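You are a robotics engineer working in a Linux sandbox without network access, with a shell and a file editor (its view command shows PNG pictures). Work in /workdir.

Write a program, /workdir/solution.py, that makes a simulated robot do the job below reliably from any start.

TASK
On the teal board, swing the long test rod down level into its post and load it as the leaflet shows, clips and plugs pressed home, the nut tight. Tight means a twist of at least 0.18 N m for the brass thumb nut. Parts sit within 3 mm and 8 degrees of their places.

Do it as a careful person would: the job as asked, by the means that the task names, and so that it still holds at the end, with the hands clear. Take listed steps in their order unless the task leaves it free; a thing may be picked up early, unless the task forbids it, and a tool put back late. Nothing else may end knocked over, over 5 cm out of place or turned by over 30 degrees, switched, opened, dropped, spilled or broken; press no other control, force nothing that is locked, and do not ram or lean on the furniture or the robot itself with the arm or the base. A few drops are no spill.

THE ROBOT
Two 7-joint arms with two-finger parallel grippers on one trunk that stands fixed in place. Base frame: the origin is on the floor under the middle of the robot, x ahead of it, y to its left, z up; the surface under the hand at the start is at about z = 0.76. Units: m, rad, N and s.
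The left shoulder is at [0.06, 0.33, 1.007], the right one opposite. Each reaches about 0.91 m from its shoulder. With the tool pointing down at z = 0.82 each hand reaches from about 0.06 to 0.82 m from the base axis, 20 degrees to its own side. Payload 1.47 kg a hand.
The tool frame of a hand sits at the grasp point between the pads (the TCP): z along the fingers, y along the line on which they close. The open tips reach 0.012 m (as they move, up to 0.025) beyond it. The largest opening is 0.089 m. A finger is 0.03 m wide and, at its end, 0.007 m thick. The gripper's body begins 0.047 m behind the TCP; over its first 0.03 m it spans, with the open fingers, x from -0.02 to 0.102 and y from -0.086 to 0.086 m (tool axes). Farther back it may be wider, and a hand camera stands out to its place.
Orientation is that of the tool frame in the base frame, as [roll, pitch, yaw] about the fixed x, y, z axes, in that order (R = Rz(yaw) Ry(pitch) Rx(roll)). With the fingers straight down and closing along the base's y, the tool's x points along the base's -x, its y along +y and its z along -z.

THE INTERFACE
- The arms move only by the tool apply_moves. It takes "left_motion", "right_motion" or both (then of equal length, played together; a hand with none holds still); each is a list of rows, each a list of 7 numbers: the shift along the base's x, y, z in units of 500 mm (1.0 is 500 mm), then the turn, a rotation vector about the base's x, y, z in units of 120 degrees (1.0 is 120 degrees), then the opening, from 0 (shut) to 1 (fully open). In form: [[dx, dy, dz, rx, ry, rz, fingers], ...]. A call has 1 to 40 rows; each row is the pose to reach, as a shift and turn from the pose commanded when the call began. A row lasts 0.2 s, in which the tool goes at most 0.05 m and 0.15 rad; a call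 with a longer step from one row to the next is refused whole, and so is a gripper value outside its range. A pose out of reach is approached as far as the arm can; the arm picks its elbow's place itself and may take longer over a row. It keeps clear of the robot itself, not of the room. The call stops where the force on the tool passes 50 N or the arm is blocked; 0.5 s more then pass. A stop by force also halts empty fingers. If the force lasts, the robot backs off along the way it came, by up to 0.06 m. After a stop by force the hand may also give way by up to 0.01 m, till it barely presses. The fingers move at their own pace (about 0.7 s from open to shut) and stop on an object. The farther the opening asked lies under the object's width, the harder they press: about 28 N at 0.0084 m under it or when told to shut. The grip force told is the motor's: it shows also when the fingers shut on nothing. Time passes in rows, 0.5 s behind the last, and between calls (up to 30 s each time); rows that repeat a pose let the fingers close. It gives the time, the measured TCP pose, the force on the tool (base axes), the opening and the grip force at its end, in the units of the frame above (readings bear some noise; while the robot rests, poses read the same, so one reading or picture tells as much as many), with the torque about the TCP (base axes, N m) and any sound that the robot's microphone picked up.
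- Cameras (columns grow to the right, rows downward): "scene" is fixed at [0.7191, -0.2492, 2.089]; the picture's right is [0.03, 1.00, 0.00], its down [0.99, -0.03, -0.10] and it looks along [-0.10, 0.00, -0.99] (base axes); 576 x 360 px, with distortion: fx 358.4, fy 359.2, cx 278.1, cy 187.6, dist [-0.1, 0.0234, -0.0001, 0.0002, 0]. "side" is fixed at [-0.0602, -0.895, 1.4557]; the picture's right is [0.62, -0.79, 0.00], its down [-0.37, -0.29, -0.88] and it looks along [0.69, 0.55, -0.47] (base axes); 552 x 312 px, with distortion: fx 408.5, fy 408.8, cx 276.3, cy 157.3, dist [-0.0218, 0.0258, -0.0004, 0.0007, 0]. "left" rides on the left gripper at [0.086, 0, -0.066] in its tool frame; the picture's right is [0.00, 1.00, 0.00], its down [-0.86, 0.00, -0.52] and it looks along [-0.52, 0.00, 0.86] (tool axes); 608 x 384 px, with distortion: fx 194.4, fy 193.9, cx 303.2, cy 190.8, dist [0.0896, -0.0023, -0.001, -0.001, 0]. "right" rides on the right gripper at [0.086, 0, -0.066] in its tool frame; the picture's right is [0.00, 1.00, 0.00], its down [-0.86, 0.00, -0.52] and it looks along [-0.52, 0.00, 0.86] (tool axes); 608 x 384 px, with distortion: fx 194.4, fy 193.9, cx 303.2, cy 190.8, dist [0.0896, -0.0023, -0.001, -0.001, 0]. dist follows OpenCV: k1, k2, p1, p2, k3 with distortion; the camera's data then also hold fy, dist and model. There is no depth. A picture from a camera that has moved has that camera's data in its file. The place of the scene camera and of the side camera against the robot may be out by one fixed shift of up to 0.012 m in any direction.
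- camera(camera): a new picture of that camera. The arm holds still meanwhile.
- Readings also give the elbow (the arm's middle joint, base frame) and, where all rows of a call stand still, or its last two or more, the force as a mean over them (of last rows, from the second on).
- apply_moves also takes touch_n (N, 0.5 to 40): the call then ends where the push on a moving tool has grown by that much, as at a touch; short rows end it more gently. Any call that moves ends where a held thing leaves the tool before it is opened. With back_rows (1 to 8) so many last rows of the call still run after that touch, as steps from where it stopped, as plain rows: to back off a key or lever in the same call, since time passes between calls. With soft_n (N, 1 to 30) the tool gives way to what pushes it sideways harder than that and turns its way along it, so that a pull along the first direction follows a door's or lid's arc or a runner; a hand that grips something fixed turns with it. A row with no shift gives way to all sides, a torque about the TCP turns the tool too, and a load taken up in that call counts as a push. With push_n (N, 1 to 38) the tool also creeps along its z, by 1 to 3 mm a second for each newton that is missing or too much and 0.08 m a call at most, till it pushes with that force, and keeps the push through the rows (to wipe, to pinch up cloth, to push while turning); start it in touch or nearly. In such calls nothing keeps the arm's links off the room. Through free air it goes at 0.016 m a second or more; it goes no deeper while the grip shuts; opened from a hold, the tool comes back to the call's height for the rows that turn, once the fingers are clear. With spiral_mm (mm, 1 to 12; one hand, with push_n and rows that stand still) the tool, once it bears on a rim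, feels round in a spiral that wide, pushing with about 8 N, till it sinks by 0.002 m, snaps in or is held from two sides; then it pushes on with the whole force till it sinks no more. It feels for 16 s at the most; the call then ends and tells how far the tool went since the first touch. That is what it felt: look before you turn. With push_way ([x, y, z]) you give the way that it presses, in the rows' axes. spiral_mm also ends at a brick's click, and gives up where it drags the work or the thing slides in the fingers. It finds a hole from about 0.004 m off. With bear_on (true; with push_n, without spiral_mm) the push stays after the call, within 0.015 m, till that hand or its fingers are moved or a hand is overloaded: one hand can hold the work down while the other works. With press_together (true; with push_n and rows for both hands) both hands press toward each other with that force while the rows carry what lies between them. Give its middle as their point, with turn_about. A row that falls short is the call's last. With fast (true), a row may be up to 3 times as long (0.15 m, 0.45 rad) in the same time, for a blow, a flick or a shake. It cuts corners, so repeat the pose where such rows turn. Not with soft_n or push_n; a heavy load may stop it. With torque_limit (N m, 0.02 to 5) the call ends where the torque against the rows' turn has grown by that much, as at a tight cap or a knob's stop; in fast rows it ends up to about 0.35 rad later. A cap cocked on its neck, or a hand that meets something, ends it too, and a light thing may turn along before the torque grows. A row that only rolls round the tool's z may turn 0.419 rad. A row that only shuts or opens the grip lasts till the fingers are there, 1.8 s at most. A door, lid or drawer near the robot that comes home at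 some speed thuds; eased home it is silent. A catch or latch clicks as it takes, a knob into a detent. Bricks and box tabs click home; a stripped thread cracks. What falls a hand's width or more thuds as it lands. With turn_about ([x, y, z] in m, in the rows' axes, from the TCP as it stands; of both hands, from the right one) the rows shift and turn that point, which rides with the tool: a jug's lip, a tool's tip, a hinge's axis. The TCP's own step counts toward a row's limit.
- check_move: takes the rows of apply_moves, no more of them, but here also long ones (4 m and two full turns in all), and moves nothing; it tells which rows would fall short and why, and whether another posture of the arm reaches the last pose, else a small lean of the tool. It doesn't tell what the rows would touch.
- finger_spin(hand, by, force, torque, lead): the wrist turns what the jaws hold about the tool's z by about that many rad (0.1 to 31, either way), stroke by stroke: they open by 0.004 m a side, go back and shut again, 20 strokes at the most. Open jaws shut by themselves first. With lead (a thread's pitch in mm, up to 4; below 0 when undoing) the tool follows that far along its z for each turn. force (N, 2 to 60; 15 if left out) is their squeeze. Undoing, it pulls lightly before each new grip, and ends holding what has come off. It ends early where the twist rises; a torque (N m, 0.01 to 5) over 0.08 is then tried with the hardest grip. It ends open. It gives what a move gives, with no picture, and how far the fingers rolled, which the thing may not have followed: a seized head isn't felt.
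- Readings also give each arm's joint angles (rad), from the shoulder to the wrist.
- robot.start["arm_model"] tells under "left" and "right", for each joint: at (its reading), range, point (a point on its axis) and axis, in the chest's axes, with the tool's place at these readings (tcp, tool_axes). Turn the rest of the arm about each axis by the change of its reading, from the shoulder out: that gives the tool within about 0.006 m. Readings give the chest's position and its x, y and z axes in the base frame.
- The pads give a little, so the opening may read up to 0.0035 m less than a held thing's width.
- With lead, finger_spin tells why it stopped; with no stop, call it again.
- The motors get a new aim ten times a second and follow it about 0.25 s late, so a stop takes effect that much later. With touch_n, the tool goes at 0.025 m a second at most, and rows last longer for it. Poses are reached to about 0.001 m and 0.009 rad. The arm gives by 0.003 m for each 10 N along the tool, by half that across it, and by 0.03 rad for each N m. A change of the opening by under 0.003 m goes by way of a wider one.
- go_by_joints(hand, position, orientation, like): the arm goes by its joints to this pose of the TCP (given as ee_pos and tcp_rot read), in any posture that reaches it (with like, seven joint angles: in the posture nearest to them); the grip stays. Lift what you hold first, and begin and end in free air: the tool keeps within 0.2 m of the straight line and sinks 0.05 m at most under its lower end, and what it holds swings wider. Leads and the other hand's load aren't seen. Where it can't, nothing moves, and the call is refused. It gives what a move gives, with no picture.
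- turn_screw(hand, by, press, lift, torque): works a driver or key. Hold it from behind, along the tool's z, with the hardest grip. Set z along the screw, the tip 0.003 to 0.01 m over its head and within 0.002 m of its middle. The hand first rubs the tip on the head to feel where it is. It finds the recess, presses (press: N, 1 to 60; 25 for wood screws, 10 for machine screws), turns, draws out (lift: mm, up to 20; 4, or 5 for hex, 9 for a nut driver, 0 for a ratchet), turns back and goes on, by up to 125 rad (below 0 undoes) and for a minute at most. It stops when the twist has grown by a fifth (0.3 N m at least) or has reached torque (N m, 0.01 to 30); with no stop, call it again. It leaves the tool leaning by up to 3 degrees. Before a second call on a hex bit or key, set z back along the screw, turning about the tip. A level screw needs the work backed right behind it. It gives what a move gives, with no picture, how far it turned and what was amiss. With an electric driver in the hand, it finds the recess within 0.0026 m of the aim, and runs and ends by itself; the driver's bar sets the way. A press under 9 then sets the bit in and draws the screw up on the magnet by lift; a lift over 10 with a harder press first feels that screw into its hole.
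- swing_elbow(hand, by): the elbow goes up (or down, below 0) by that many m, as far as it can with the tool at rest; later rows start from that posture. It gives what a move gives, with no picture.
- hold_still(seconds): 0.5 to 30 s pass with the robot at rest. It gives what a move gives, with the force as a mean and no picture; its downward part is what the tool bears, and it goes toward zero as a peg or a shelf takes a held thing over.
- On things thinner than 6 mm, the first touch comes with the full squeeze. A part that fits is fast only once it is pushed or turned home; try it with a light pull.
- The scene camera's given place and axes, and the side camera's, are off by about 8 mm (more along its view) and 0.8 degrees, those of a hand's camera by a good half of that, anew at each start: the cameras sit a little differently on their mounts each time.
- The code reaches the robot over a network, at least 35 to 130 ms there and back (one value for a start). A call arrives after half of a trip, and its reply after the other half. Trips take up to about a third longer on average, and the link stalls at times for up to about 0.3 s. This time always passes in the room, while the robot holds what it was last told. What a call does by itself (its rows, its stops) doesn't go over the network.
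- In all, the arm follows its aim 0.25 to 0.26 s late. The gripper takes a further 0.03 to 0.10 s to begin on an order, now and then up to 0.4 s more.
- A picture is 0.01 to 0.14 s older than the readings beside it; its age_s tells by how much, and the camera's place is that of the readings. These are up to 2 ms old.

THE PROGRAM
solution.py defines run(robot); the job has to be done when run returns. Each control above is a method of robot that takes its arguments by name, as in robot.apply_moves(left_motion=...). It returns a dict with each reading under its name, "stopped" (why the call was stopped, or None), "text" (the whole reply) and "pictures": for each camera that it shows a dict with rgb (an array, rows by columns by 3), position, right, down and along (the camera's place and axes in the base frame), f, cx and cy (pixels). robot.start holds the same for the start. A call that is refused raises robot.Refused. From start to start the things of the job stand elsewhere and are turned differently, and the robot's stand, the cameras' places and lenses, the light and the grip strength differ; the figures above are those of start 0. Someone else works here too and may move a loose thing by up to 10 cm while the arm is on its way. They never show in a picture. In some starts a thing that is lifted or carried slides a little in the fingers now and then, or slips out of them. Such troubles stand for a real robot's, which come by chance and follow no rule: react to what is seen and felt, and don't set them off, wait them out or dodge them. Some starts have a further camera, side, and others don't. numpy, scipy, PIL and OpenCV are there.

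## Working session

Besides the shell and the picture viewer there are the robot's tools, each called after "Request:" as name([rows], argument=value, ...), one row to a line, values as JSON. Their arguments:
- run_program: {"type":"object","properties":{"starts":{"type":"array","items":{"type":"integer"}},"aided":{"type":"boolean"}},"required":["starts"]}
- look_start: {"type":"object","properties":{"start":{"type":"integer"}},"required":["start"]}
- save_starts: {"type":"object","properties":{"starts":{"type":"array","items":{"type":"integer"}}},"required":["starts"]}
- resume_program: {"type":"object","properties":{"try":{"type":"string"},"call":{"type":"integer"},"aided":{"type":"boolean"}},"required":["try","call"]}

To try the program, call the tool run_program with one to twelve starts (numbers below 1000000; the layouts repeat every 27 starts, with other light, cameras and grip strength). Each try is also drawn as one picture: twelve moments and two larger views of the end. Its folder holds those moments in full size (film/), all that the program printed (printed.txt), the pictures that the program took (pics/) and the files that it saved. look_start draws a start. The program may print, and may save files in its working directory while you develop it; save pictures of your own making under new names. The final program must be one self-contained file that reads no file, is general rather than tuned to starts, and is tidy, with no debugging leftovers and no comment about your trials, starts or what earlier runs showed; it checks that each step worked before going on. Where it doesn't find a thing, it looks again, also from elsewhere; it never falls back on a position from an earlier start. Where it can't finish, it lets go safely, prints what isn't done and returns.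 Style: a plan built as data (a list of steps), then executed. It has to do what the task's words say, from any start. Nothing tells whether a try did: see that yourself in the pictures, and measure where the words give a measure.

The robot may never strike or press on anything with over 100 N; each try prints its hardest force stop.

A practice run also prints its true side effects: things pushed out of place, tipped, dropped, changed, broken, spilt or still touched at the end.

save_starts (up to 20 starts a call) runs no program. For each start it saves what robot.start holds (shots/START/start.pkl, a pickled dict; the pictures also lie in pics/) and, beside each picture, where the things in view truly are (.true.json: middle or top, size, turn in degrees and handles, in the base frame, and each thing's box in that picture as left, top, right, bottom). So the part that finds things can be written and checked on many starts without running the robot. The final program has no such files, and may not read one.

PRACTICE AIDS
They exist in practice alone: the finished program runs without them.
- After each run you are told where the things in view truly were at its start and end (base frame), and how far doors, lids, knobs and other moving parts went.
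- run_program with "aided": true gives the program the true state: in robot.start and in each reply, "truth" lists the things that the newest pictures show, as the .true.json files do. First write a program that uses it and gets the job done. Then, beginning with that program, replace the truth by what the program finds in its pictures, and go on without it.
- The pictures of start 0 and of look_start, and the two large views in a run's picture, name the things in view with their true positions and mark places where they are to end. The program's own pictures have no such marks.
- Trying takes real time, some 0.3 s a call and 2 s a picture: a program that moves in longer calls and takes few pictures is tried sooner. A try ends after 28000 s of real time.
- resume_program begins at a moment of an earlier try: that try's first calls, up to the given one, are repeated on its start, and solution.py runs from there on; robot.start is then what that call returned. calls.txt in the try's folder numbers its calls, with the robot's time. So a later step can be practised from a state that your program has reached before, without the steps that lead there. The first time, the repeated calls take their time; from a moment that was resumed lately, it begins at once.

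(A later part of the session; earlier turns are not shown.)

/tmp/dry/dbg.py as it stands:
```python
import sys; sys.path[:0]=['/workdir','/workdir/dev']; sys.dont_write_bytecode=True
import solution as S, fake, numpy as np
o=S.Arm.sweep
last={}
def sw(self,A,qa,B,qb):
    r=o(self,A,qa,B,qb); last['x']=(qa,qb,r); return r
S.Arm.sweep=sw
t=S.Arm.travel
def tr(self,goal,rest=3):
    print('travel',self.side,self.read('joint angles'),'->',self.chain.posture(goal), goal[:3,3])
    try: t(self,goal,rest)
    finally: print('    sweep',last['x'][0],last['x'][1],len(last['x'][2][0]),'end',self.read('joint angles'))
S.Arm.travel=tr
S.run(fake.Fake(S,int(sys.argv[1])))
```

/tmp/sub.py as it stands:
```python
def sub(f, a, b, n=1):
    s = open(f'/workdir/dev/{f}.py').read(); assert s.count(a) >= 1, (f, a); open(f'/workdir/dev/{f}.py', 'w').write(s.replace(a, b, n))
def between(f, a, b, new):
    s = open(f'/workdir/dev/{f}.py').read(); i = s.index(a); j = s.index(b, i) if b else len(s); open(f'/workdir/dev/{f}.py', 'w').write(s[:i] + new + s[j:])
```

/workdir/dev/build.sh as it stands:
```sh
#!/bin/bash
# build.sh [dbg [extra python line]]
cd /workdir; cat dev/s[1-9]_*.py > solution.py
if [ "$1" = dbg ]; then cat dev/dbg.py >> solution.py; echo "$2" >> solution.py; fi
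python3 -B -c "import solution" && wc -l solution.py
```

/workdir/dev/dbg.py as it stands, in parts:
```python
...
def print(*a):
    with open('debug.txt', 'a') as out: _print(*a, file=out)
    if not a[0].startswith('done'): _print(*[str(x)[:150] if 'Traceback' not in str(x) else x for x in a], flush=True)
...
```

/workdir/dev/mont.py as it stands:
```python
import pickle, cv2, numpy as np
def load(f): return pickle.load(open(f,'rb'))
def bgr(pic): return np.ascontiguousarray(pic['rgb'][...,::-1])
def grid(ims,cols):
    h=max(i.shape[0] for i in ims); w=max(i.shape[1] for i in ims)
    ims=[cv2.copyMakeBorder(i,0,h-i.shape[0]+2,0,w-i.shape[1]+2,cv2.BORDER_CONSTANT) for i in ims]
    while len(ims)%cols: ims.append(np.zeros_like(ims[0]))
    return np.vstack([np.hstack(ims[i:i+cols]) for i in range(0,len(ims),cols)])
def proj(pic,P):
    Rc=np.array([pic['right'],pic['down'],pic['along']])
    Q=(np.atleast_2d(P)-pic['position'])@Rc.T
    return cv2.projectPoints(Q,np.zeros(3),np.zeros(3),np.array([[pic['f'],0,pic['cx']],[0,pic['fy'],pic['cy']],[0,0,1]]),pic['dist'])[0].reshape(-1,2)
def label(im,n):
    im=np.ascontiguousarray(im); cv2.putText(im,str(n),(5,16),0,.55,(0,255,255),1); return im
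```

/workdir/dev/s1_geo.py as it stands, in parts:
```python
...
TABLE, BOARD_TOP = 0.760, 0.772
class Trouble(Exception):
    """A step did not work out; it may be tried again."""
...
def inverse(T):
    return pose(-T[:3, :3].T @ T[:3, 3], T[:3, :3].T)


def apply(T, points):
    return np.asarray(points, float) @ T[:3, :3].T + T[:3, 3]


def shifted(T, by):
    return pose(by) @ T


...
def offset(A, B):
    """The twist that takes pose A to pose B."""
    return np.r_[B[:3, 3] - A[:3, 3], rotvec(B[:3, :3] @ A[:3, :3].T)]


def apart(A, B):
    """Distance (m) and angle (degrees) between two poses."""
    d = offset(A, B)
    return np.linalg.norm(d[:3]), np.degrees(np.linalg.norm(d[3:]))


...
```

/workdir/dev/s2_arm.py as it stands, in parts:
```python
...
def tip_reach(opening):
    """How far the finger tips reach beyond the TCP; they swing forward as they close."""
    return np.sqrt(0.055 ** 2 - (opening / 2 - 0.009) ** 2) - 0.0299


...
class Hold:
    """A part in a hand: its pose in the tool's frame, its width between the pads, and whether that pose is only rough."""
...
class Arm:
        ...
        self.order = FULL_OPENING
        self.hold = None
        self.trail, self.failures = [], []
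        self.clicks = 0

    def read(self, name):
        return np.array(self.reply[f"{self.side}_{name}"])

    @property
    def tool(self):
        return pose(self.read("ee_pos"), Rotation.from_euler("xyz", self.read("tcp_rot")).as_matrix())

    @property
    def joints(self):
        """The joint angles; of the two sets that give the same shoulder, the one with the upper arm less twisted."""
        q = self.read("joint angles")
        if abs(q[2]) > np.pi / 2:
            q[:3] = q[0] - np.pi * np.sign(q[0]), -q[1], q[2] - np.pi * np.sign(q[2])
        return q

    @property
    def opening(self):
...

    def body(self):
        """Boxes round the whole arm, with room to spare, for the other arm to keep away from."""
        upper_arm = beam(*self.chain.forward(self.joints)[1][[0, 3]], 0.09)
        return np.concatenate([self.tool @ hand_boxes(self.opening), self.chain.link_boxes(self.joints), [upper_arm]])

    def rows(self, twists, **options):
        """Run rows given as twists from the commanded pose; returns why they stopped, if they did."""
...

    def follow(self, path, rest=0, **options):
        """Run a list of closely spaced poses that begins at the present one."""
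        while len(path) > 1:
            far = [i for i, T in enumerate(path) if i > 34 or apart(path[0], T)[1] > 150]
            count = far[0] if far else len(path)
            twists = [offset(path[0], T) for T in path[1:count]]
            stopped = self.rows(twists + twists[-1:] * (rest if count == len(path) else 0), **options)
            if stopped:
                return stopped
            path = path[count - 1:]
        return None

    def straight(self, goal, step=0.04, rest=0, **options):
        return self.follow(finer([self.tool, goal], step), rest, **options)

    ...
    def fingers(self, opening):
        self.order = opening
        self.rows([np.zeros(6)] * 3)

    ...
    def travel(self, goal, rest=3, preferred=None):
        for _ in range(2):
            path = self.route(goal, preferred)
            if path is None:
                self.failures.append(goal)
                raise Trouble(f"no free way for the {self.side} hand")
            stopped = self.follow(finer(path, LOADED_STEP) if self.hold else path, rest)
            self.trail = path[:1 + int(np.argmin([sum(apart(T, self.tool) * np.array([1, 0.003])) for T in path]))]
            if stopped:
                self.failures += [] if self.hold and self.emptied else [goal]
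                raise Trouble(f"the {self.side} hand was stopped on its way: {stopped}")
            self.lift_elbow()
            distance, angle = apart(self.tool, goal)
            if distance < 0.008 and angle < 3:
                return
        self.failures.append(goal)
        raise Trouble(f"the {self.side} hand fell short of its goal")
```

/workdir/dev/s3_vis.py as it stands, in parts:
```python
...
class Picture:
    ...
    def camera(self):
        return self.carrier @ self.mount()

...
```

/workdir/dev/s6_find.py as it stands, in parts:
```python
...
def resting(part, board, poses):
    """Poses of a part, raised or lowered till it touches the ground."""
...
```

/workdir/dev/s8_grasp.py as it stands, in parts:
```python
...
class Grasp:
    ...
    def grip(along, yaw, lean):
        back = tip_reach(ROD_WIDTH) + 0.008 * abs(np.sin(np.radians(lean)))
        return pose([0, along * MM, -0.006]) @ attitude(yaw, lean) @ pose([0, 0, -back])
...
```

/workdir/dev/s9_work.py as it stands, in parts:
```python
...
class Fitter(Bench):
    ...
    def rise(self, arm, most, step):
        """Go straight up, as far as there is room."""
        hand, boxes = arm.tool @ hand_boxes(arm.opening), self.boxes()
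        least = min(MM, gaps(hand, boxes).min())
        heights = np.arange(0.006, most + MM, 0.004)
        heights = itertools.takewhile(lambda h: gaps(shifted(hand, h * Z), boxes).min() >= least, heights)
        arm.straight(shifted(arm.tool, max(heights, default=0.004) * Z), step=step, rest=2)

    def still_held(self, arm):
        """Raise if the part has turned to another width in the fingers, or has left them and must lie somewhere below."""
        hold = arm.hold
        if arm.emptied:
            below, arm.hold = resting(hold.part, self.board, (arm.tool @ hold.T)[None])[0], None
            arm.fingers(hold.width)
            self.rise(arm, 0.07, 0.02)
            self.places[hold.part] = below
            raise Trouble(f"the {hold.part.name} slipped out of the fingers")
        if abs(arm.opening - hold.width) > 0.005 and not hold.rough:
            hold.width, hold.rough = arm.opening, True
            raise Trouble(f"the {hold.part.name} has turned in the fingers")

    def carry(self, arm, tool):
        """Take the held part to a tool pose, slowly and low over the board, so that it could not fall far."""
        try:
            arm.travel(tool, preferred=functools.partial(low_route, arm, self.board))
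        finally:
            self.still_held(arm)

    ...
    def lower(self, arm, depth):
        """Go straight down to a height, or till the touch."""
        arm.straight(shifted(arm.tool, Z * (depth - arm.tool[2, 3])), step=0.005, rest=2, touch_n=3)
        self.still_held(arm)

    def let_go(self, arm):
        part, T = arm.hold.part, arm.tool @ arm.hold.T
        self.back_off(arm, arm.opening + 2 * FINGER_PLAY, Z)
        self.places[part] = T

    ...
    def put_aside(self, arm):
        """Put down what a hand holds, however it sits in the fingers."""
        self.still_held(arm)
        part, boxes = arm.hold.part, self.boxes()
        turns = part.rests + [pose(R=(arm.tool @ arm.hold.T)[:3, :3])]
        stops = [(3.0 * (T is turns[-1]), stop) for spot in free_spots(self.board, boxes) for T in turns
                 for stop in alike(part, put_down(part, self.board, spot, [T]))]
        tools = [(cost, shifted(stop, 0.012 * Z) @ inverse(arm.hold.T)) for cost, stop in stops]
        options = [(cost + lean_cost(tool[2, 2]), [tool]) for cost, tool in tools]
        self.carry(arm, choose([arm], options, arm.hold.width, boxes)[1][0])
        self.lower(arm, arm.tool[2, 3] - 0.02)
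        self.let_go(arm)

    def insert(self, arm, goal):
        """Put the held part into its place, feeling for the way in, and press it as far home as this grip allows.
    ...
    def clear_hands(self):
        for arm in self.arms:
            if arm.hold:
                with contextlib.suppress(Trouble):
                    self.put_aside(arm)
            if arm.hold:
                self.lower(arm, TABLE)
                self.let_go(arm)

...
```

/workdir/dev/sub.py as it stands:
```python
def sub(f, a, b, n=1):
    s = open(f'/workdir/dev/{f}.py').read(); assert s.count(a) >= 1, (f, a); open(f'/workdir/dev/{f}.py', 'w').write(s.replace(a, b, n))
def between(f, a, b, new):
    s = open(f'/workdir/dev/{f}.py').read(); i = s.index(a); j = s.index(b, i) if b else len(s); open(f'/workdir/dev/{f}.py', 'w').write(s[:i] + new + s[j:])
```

```bash
cd /workdir; for r in 227 234; do echo == $r; ls runs/026_start$r/pics | grep png | tr '\n' ' ' | cut -c1-900; echo; awk '$4!="apply_moves"{printf "%s:%s:%s ", $1,$2,substr($4,1,3)}' runs/026_start$r/calls.txt | cut -c1-1100; echo; done; cat runs/026_start227/pics/000_left.json | head -c 600
```

```text
== 227
000_left.png 000_right.png 000_scene.png 000_side.png 001_left.png 002_right.png 007_right.png 010_right.png 012_right.png 019_left.png 021_left.png 024_left.png 030_right.png 033_right.png 038_right.png 051_right.png 054_right.png 065_right.png 071_right.png 082_right.png 087_right.png 112_left.png 117_right.png 119_right.png 123_right.png 134_right.png 137_right.png 147_right.png 158_right.png 162_left.png 165_left.png 168_left.png 178_left.png 181_left.png 194_left.png 196_left.png 203_right.png 206_right.png 209_right.png 217_right.png 226_right.png 230_right.png 232_right.png 236_right.png 247_right.png 250_right.png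 258_right.png 266_right.png 270_left.png 272_left.png 275_left.png 282_left.png 286_left.png 293_left.png 298_left.png 307_left.png 310_left.png 314_right.png 319_left.png 326_left.png 329_left.png 338_left.png 346_left.png 349_left.png 351_left.png 355_left.png 365_lef

1:0.0:cam 2:0.1:cam 4:5.0:swi 6:9.2:cam 8:13.6:cam 10:17.5:cam 13:25.1:swi 15:29.4:cam 17:34.0:cam 19:38.7:cam 23:62.8:cam 25:70.7:cam 29:83.0:cam 39:97.3:cam 42:101.1:cam 50:131.1:cam 55:136.9:cam 64:151.0:cam 68:158.9:cam 87:207.0:swi 89:212.6:cam 93:224.6:cam 95:230.4:cam 98:241.3:cam 108:255.6:cam 111:259.3:cam 119:285.9:cam 129:301.7:cam 131:312.4:swi 133:316.5:cam 135:322.5:cam 138:331.0:cam 147:344.1:cam 150:347.8:cam 161:385.9:cam 163:392.1:cam 166:400.5:swi 169:407.2:cam 172:412.0:cam 175:415.6:cam 182:431.5:cam 191:445.7:cam 194:452.7:cam 196:459.2:cam 199:470.4:swi 200:470.5:cam 210:485.0:cam 213:488.6:cam 220:511.2:cam 228:524.0:cam 231:535.3:cam 233:540.9:cam 236:551.8:cam 243:562.0:cam 246:565.6:cam 253:586.4:cam 258:592.1:cam 266:604.5:cam 269:611.5:cam 273:624.6:cam 277:640.4:cam 284:650.7:cam 287:654.3:cam 295:680.3:cam 303:692.1:cam 306:697.6:cam 308:703.4:cam 311:711.5:cam 321:725.8:cam 324:729.5:cam 331:747.9:cam 340:764.7:cam 353:845.4:fin 359:911.7:fin 365:952.6:fin 371:970.3:fin 381:984.8:cam 383:991.0:cam 386:1002.1:cam 388:1008.7:cam 393:1034.3:cam 400:1044.6

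== 234
000_left.png 000_right.png 000_scene.png 000_side.png 001_left.png 002_right.png 007_right.png 010_right.png 012_right.png 019_left.png 021_left.png 024_left.png 030_right.png 033_right.png 041_left.png 052_left.png 055_left.png 063_left.png 065_left.png 069_left.png 073_left.png 081_left.png 085_left.png 092_left.png 103_left.png 106_left.png 111_right.png 122_right.png 126_right.png 134_right.png 144_right.png 149_left.png 176_left.png 181_right.png 183_right.png 186_right.png 196_right.png 199_right.png 208_right.png 218_right.png 221_left.png 223_left.png 227_left.png 237_left.png 240_left.png 252_left.png 255_left.png 258_left.png 261_left.png 263_left.png 266_left.png 268_left.png 272_left.png 280_left.png 283_left.png 291_left.png 301_left.png 304_left.png 309_left.png 319_left.png 322_left.png 330_left.png 336_left.png 340_left.png 342_left.png 347_left.png 357_left.png 360_left.

1:0.1:cam 2:0.3:cam 4:5.5:swi 6:9.4:cam 8:14.2:cam 10:18.2:cam 13:26.2:swi 15:30.0:cam 17:34.5:cam 19:39.1:cam 23:64.5:cam 25:71.8:cam 28:86.3:swi 31:96.8:cam 40:110.6:cam 43:114.6:cam 49:134.1:cam 51:138.9:cam 53:146.8:swi 54:147.0:cam 57:160.6:cam 64:171.6:cam 67:175.7:cam 73:188.6:cam 83:205.0:cam 85:211.5:cam 89:233.0:cam 99:248.4:cam 102:252.4:cam 109:274.0:cam 118:288.9:cam 120:299.8:swi 122:305.4:cam 144:361.4:swi 146:366.3:cam 150:378.7:cam 152:384.8:cam 155:392.8:cam 164:406.6:cam 167:410.6:cam 175:435.9:cam 184:450.8:cam 187:462.8:cam 189:468.8:cam 192:478.2:cam 202:493.3:cam 205:497.2:cam 216:532.5:cam 218:536.9:cam 221:546.2:cam 224:555.2:cam 226:560.8:cam 228:566.1:cam 230:573.1:cam 234:591.8:cam 241:602.6:cam 244:606.4:cam 251:628.9:cam 261:645.2:cam 264:654.4:cam 268:666.5:cam 278:681.7:cam 281:685.6:cam 288:706.8:cam 294:718.6:cam 298:727.9:cam 300:734.8:cam 304:747.2:cam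 314:762.4:cam 317:766.4:cam 324:783.7:cam 333:807.3:cam 336:813.8:cam 338:819.9:cam 342:832.7:cam 349:843.6:cam 352:847.4:cam 359:867.5:cam 367:880.6:cam 370:887.3:cam 372:893.8:cam 375:908.0:cam 383

{"position": [0.296, 0.0854, 1.1571], "right": [0.0008, 1.0, -0.0006], "down": [0.8562, -0.0004, 0.5167], "along": [0.5167, -0.0008, -0.8562], "f": 194.4, "cx": 303.2, "cy": 190.8, "fy": 193.9, "dist": [0.0896, -0.0023, -0.001, -0.001, 0], "model": "radial", "age_s": 0.026}
```

```bash
cd /workdir; sed -n 147,162p runs/026_start227/calls.txt | tr '\n' ';'; echo; sed -n 202,217p runs/026_start234/calls.txt | tr '\n' ';'; ls runs/026_start227/film runs/026_start234/film | tr '\n' ' '; python3 - <<'E'
import cv2, sys, glob
sys.path.insert(0,'/workdir/dev')
from mont import grid, label
ims=[]
for r,ns in ((227,(168,178,181,194,196)),(234,(227,237,240,252,255))):
    for n in ns[1:]:
        f=glob.glob(f'/workdir/runs/026_start{r}/pics/{n:03d}_*.png')[0]; im=cv2.imread(f)[::-1,::-1].copy(); ims.append(label(cv2.resize(im,None,fx=.75,fy=.75),f'{r} {n}'))
cv2.imwrite('/workdir/view/a.png',grid(ims,4))
E
```

```text
147 344.1 s camera;148 345.8 s apply_moves;149 347.7 s apply_moves;150 347.8 s camera;151 354.8 s apply_moves;152 362.8 s apply_moves;153 365.9 s apply_moves;154 374.7 s apply_moves;155 375.6 s apply_moves;156 377.0 s apply_moves;157 379.5 s apply_moves;158 381.8 s apply_moves;159 383.6 s apply_moves;160 385.9 s apply_moves;161 385.9 s camera;162 392.0 s apply_moves;
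202 493.3 s camera;203 495.1 s apply_moves;204 497.1 s apply_moves;205 497.2 s camera;206 506.7 s apply_moves;207 514.0 s apply_moves;208 517.3 s apply_moves;209 521.2 s apply_moves;210 522.2 s apply_moves;211 523.7 s apply_moves;212 526.3 s apply_moves;213 528.5 s apply_moves;214 530.4 s apply_moves;215 532.3 s apply_moves;216 532.5 s camera;217 536.8 s apply_moves;runs/026_start227/film: 00_0s.png 01_57s.png 02_85s.png 03_133s.png 04_190s.png 05_286s.png 06_363s.png 07_506s.png 08_709s.png 09_970s.png 10_1080s.png 11_1252s.png  runs/026_start234/film: 00_0s.png 01_58s.png 02_111s.png 03_176s.png 04_252s.png 05_359s.png 06_451s.png 07_629s.png 08_869s.png 09_1102s.png 10_1297s.png 11_1456s.png 
```

View /workdir/view/a.png

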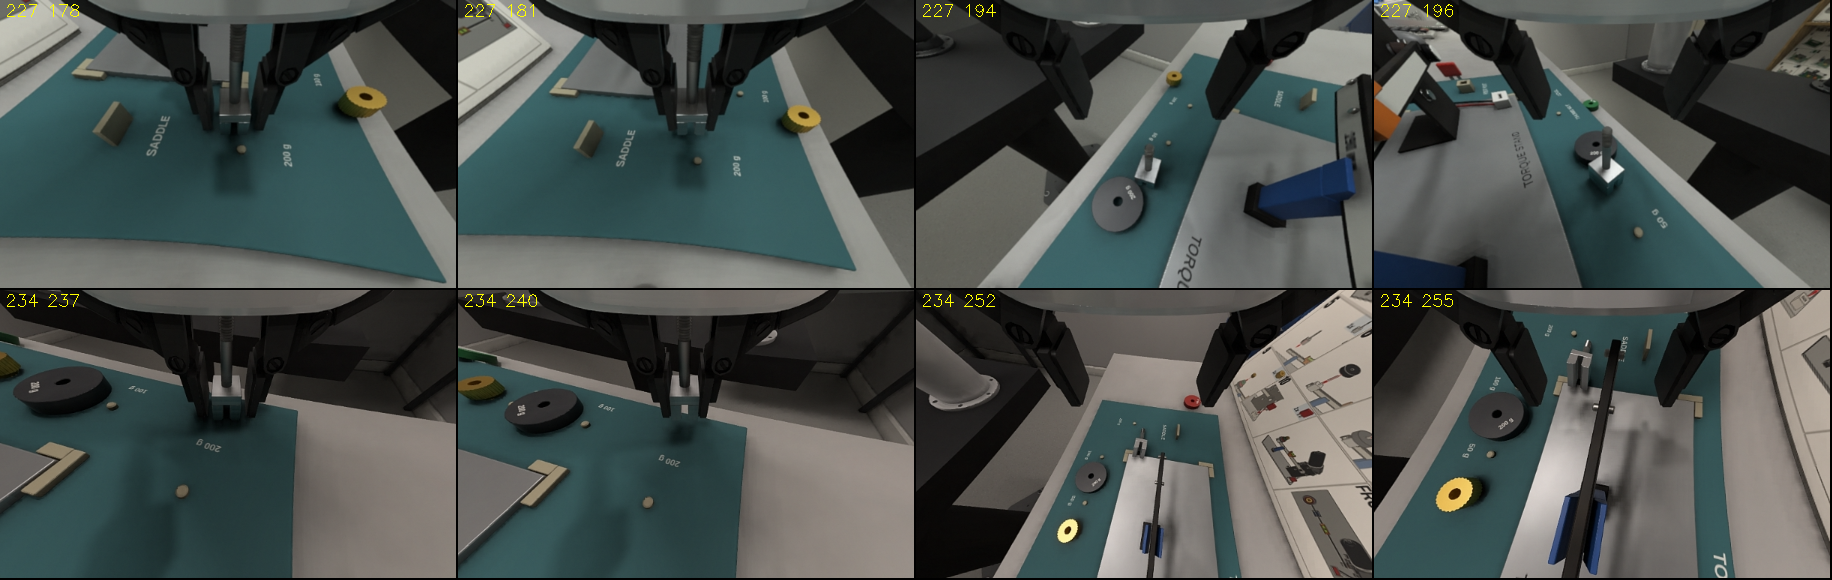

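```bash
cd /workdir; cat > solution.py <<'E'
import re
def run(robot):
    s = robot.start
    print('stopped:', s.get('stopped'))
    for k in ('time', 'left_ee_pos', 'left_tcp_rot', 'left_opening', 'left_wrist_force', 'left_ft_torque', 'left_finger_force'): print(k, s[k])
    print([l for l in s['text'].splitlines() if not l.startswith(('left_', 'right_', 'time', 'chest'))])
    robot.camera(camera='left')
E
```

```text
(no output)
```

Request:
resume_program(try="026_start227", call=153)

```text
start 227: the program ran to its end; ended at 366 s after 1 calls; force stops 0; side effects: rg saddle is still touched; picture: runs/027_start227/film.png
truly, at the start (base frame, m): large test weight middle [0.441, -0.076, 0.778], turned 155.0 degrees; medium test weight middle [0.527, 0.295, 0.765], turned 65.0 degrees; small test weight middle [0.39, -0.192, 0.765], turned -57.0 degrees; forked rest post middle [0.575, -0.34, 0.814], turned -90.0 degrees; weight saddle middle [0.508, 0.162, 0.807], turned -85.0 degrees; brass thumb nut middle [0.407, 0.141, 0.779], turned 25.0 degrees; clip-on bubble level middle [0.479, -0.443, 0.768], turned -3.0 degrees; power link plug middle [0.601, -0.434, 0.778], turned 1.0 degrees; long test rod middle [0.565, -0.13, 0.977], turned to 54.8 degrees (shut 0.0, open 55.0); torque test kit board middle [0.545, -0.08, 0.775], turned -90.0 degrees; torque stand middle [0.58, -0.08, 0.882], turned -90.0 degrees
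truly, at the end (base frame, m): large test weight middle [0.441, -0.076, 0.778], turned 155.0 degrees; medium test weight middle [0.527, 0.295, 0.765], turned 65.0 degrees; small test weight middle [0.39, -0.192, 0.765], turned -57.0 degrees; forked rest post middle [0.565, -0.005, 0.82], turned 90.0 degrees; weight saddle middle [0.567, 0.066, 0.899], turned 102.0 degrees; brass thumb nut middle [0.407, 0.141, 0.779], turned 25.0 degrees; clip-on bubble level middle [0.565, -0.075, 0.868], turned 90.0 degrees; power link plug middle [0.601, -0.434, 0.778], turned 1.0 degrees; long test rod middle [0.565, -0.068, 0.857], turned to -0.1 degrees (shut 0.0, open 55.0); torque test kit board middle [0.545, -0.08, 0.775], turned -90.0 degrees; torque stand middle [0.58, -0.08, 0.882], turned -90.0 degrees; torque test leaflet middle [0.834, 0.219, 0.893], turned -94.0 degrees; red battery lead middle [0.793, -0.15, 0.88]; red crocodile clip middle [0.858, -0.178, 0.963], turned -85.0 degrees; lead battery middle [0.893, -0.181, 0.908], turned -85.0 degrees; driver kit board middle [0.655, -0.08, 0.544], turned -90.0 degrees
truly, parts that move: long test rod turns from 0 (shut) to 55 (open) degrees: 54.8 at the start, -0.1 to 54.8 on the way, -0.1 at the end; red motor switch turns from -12 (shut) to 12 (open) degrees: 12 at the start, 12 to 12 on the way, 12 at the end; yellow pointer turns from 0 (shut) to 140 (open) degrees: 97 at the start, 97 to 97 on the way, 97 at the end
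stopped: None
time 365.9
left_ee_pos [0.5668, 0.064, 0.9135]
left_tcp_rot [-3.128, -0.009, -1.571]
left_opening 0.0075
left_wrist_force [-2.0, 1.1, 27.7]
left_ft_torque [-0.03, 0.21, -0.03]
left_finger_force 28.0
["left joints allow a turn about the tool's z of: [2.618, -4.189]"]
```

Request:
resume_program(try="026_start227", call=154)

```text
start 227: the program ran to its end; ended at 375 s after 1 calls; force stops 1, the hardest at 59 N; side effects: rg saddle is still touched; picture: runs/028_start227/film.png
truly, at the start (base frame, m): large test weight middle [0.441, -0.076, 0.778], turned 155.0 degrees; medium test weight middle [0.527, 0.295, 0.765], turned 65.0 degrees; small test weight middle [0.39, -0.192, 0.765], turned -57.0 degrees; forked rest post middle [0.575, -0.34, 0.814], turned -90.0 degrees; weight saddle middle [0.508, 0.162, 0.807], turned -85.0 degrees; brass thumb nut middle [0.407, 0.141, 0.779], turned 25.0 degrees; clip-on bubble level middle [0.479, -0.443, 0.768], turned -3.0 degrees; power link plug middle [0.601, -0.434, 0.778], turned 1.0 degrees; long test rod middle [0.565, -0.13, 0.977], turned to 54.8 degrees (shut 0.0, open 55.0); torque test kit board middle [0.545, -0.08, 0.775], turned -90.0 degrees; torque stand middle [0.58, -0.08, 0.882], turned -90.0 degrees
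truly, at the end (base frame, m): large test weight middle [0.441, -0.076, 0.778], turned 155.0 degrees; medium test weight middle [0.527, 0.295, 0.765], turned 65.0 degrees; small test weight middle [0.39, -0.192, 0.765], turned -57.0 degrees; forked rest post middle [0.565, -0.005, 0.82], turned 90.0 degrees; weight saddle middle [0.453, -0.034, 0.807], turned 101.0 degrees; brass thumb nut middle [0.407, 0.141, 0.779], turned 25.0 degrees; clip-on bubble level middle [0.565, -0.075, 0.868], turned 90.0 degrees; power link plug middle [0.601, -0.434, 0.778], turned 1.0 degrees; torque test kit board middle [0.545, -0.08, 0.775], turned -90.0 degrees; long test rod middle [0.565, -0.068, 0.857], turned to -0.1 degrees (shut 0.0, open 55.0); torque stand middle [0.58, -0.08, 0.882], turned -90.0 degrees; driver kit board middle [0.655, -0.08, 0.544], turned -90.0 degrees; red battery lead middle [0.793, -0.15, 0.88]; black switch box middle [0.738, -0.31, 0.865], turned -90.0 degrees; red motor switch middle [0.738, -0.311, 0.878], turned to 12.0 degrees (shut -12.0, open 12.0); spare wiper motor middle [0.628, -0.119, 0.444], turned -90.0 degrees
truly, parts that move: long test rod turns from 0 (shut) to 55 (open) degrees: 54.8 at the start, -0.1 to 54.8 on the way, -0.1 at the end; red motor switch turns from -12 (shut) to 12 (open) degrees: 12 at the start, 12 to 12 on the way, 12 at the end
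stopped: stopped in row 33 (left hand): the force on the tool passed its limit at 59 N (the readings are from after the stop); the commanded pose is now the measured one
time 374.7
left_ee_pos [0.453, -0.0367, 0.8209]
left_tcp_rot [3.133, 0.014, -1.565]
left_opening 0.0074
left_wrist_force [0.6, -0.5, 1.1]
left_ft_torque [0.01, 0.01, -0.02]
left_finger_force 27.6
["left joints allow a turn about the tool's z of: [2.793, -4.538]", 'stops so far: 1, the hardest at 59 N', 'stopped in row 33 (left hand): the force on the tool passed its limit at 59 N (the readings are from after the stop); the commanded pose is now the measured one']
```

Request:
resume_program(try="026_start234", call=208)

```text
start 234: the program ran to its end; ended at 518 s after 1 calls; force stops 0; side effects: rg saddle is still touched; picture: runs/029_start234/film.png
truly, at the start (base frame, m): large test weight middle [0.452, 0.16, 0.778], turned 56.0 degrees; medium test weight middle [0.628, 0.388, 0.765], turned 83.0 degrees; small test weight middle [0.398, -0.009, 0.773], turned -30.0 degrees; forked rest post middle [0.575, -0.24, 0.814], turned -90.0 degrees; weight saddle middle [0.424, 0.29, 0.807], turned 19.0 degrees; brass thumb nut middle [0.45, 0.084, 0.779], turned -104.0 degrees; clip-on bubble level middle [0.52, -0.258, 0.786], turned 176.0 degrees; power link plug middle [0.616, -0.222, 0.778], turned 129.0 degrees; long test rod middle [0.565, -0.03, 0.977], turned to 54.8 degrees (shut 0.0, open 55.0); torque stand middle [0.58, 0.02, 0.882], turned -90.0 degrees; torque test kit board middle [0.545, 0.02, 0.775], turned -90.0 degrees; red motor switch middle [0.738, -0.211, 0.878], turned to 12.0 degrees (shut -12.0, open 12.0); black switch box middle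 [0.738, -0.21, 0.865], turned -90.0 degrees
truly, at the end (base frame, m): large test weight middle [0.452, 0.16, 0.778], turned 56.0 degrees; medium test weight middle [0.628, 0.388, 0.765], turned 83.0 degrees; small test weight middle [0.398, -0.009, 0.773], turned -30.0 degrees; forked rest post middle [0.565, 0.095, 0.82], turned 89.0 degrees; weight saddle middle [0.566, 0.167, 0.894], turned -96.0 degrees; brass thumb nut middle [0.45, 0.084, 0.779], turned -104.0 degrees; clip-on bubble level middle [0.565, 0.025, 0.868], turned -90.0 degrees; power link plug middle [0.616, -0.222, 0.778], turned 129.0 degrees; long test rod middle [0.565, 0.032, 0.857], turned to -0.1 degrees (shut 0.0, open 55.0); torque test kit board middle [0.545, 0.02, 0.775], turned -90.0 degrees; torque stand middle [0.58, 0.02, 0.882], turned -90.0 degrees; red battery lead middle [0.793, -0.05, 0.88]; torque test leaflet middle [0.839, 0.307, 0.893], turned -85.0 degrees; red crocodile clip middle [0.859, -0.078, 0.963], turned -85.0 degrees; lead battery middle [0.893, -0.081, 0.908], turned -85.0 degrees; red motor switch middle [0.738, -0.211, 0.878], turned to 12.0 degrees (shut -12.0, open 12.0)
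truly, parts that move: long test rod turns from 0 (shut) to 55 (open) degrees: 54.8 at the start, -0.1 to 54.8 on the way, -0.1 at the end; red motor switch turns from -12 (shut) to 12 (open) degrees: 12 at the start, 12 to 12 on the way, 12 at the end; yellow pointer turns from 0 (shut) to 140 (open) degrees: 97 at the start, 97 to 97 on the way, 97 at the end
stopped: None
time 517.3
left_ee_pos [0.5658, 0.158, 0.9101]
left_tcp_rot [-3.133, 0.129, -1.571]
left_opening 0.0076
left_wrist_force [-5.7, -5.7, 24.3]
left_ft_torque [0.25, 0.36, 0.18]
left_finger_force 27.4
["left joints allow a turn about the tool's z of: [2.094, -4.363]"]
```

```bash
cd /workdir; dev/build.sh; ls runs | tail -4
```

```text
2105 solution.py
026_start241
027_start227
028_start227
029_start234
```

```bash
cd /workdir; cat > /tmp/e.py <<'E'
exec(open('/workdir/dev/sub.py').read())
sub('s2_arm', '''    def body(self):''', '''    @property
    def lost_grip(self):
        """Whether a held part has left the fingers, or has slid so that they hold it at another width."""
        return bool(self.hold) and (self.emptied or (abs(self.opening - self.hold.width) > 0.005 and not self.hold.rough))

    def body(self):''')
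between('s2_arm', '    def follow(', '    def straight(', '''    def follow(self, path, rest=0, **options):
        """Run a list of closely spaced poses that begins at the present one; with a load, in short calls that check the grip."""
        while len(path) > 1:
            far = [i for i, T in enumerate(path) if i > (10 if self.hold else 34) or apart(path[0], T)[1] > 150]
            count = far[0] if far else len(path)
            twists = [offset(path[0], T) for T in path[1:count]]
            stopped = self.rows(twists + twists[-1:] * (rest if count == len(path) else 0), **options)
            if stopped or self.lost_grip:
                return stopped or "the grip changed"
            path = path[count - 1:]
        return None

''')
sub('s2_arm', "self.failures += [] if self.hold and self.emptied else [goal]", "self.failures += [] if self.lost_grip else [goal]")
between('s9_work', '    def still_held(', '    def carry(', '''    def still_held(self, arm):
        """Raise if the part has left the fingers and must lie below, or has slid and may hang from its very top."""
        hold = arm.hold
        if arm.emptied:
            below, arm.hold = resting(hold.part, self.board, (arm.tool @ hold.T)[None])[0], None
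            arm.fingers(hold.width)
            self.rise(arm, 0.07, 0.02)
            self.places[hold.part] = below
            raise Trouble(f"the {hold.part.name} slipped out of the fingers")
        if arm.lost_grip:
            top, tips = apply(arm.tool @ hold.T, hold.part.shape.hull)[:, 2].max(), apply(arm.tool, tip_reach(0) * Z)[2]
            drop = max(0.0, top - tips)
            arm.hold = Hold(hold.part, inverse(arm.tool) @ shifted(arm.tool @ hold.T, -drop * Z), arm.opening, True)
            self.rise(arm, drop, 0.01)
            raise Trouble(f"the {hold.part.name} has slid in the fingers")

''')
sub('s9_work', '''        self.lower(arm, arm.tool[2, 3] - 0.02)
        self.let_go(arm)
''', '''        self.release(arm)

    def release(self, arm):
        """Lower the held part till it touches, and leave it there."""
        part = arm.hold.part
        self.lower(arm, TABLE)
        self.let_go(arm)
        self.places[part] = resting(part, self.board, self.places[part][None])[0]
''')
sub('s9_work', '''            if arm.hold:
                self.lower(arm, TABLE)
                self.let_go(arm)
''', '''            if arm.hold:
                self.release(arm)
''')
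E
python3 /tmp/e.py; grep -n "follow(\|straight(" dev/s[1-9]_*.py | cut -c1-170
```

```text
dev/s2_arm.py:183:    def follow(self, path, rest=0, **options):
dev/s2_arm.py:195:    def straight(self, goal, step=0.04, rest=0, **options):
dev/s2_arm.py:196:        return self.follow(finer([self.tool, goal], step), rest, **options)
dev/s2_arm.py:204:            self.straight(goal, rest=3)
dev/s2_arm.py:219:            if not ways or self.follow(ways[0], rest=1):
dev/s2_arm.py:320:            stopped = self.follow(finer(path, LOADED_STEP) if self.hold else path, rest)
dev/s7_eyes.py:196:                arm.straight(shifted(arm.tool, 0.04 * (Z + arm.sign * Y)), rest=2)
dev/s9_work.py:17:        arm.straight(shifted(arm.tool, 0.04 * way), rest=2, touch_n=15)
dev/s9_work.py:35:            if arm.straight(tool, rest=3, touch_n=4) is None:
dev/s9_work.py:65:        arm.straight(shifted(arm.tool, max(heights, default=0.004) * Z), step=step, rest=2)
dev/s9_work.py:122:        arm.straight(shifted(arm.tool, Z * (depth - arm.tool[2, 3])), step=0.005, rest=2, touch_n=3)
dev/s9_work.py:169:            arm.straight(shifted(arm.tool, Z * (tool[2, 3] + part.entry + 0.007 - arm.tool[2, 3])), rest=2)
dev/s9_work.py:196:        arm.straight(shifted(tool, -0.014 * Z), step=0.005, rest=2, touch_n=4)
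dev/s9_work.py:199:        arm.straight(shifted(arm.tool, 0.04 * Z), rest=2)
dev/s9_work.py:243:        stopped = arm.follow(tools(grip, start, min(start, OVER_POST), 24), rest=2, soft_n=15)
dev/s9_work.py:245:            arm.follow(tools(grip, min(start, OVER_POST), -0.8, 10), rest=2, touch_n=8)
dev/s9_work.py:285:            arm.straight(pose([*lowest[:2], max(lowest[2], arm.tool[2, 3])], arm.tool[:3, :3]), rest=2)
```

```bash
cd /workdir; wc -l dev/s*.py solution.py; diff <(cat dev/sol_026.py) solution.py && echo same
```

```text
   138 dev/s1_geo.py
   330 dev/s2_arm.py
   278 dev/s3_vis.py
    46 dev/s4_models.py
    75 dev/s5_parts.py
   278 dev/s6_find.py
   297 dev/s7_eyes.py
   331 dev/s8_grasp.py
   345 dev/s9_work.py
  2072 dev/sol_017.py
  2108 dev/sol_018.py
  2120 dev/sol_021.py
  2165 dev/sol_023.py
  2105 dev/sol_026.py
    14 dev/st1.py
    10 dev/st2.py
    14 dev/st3.py
     4 dev/sub.py
  2105 solution.py
 14835 total
same
```

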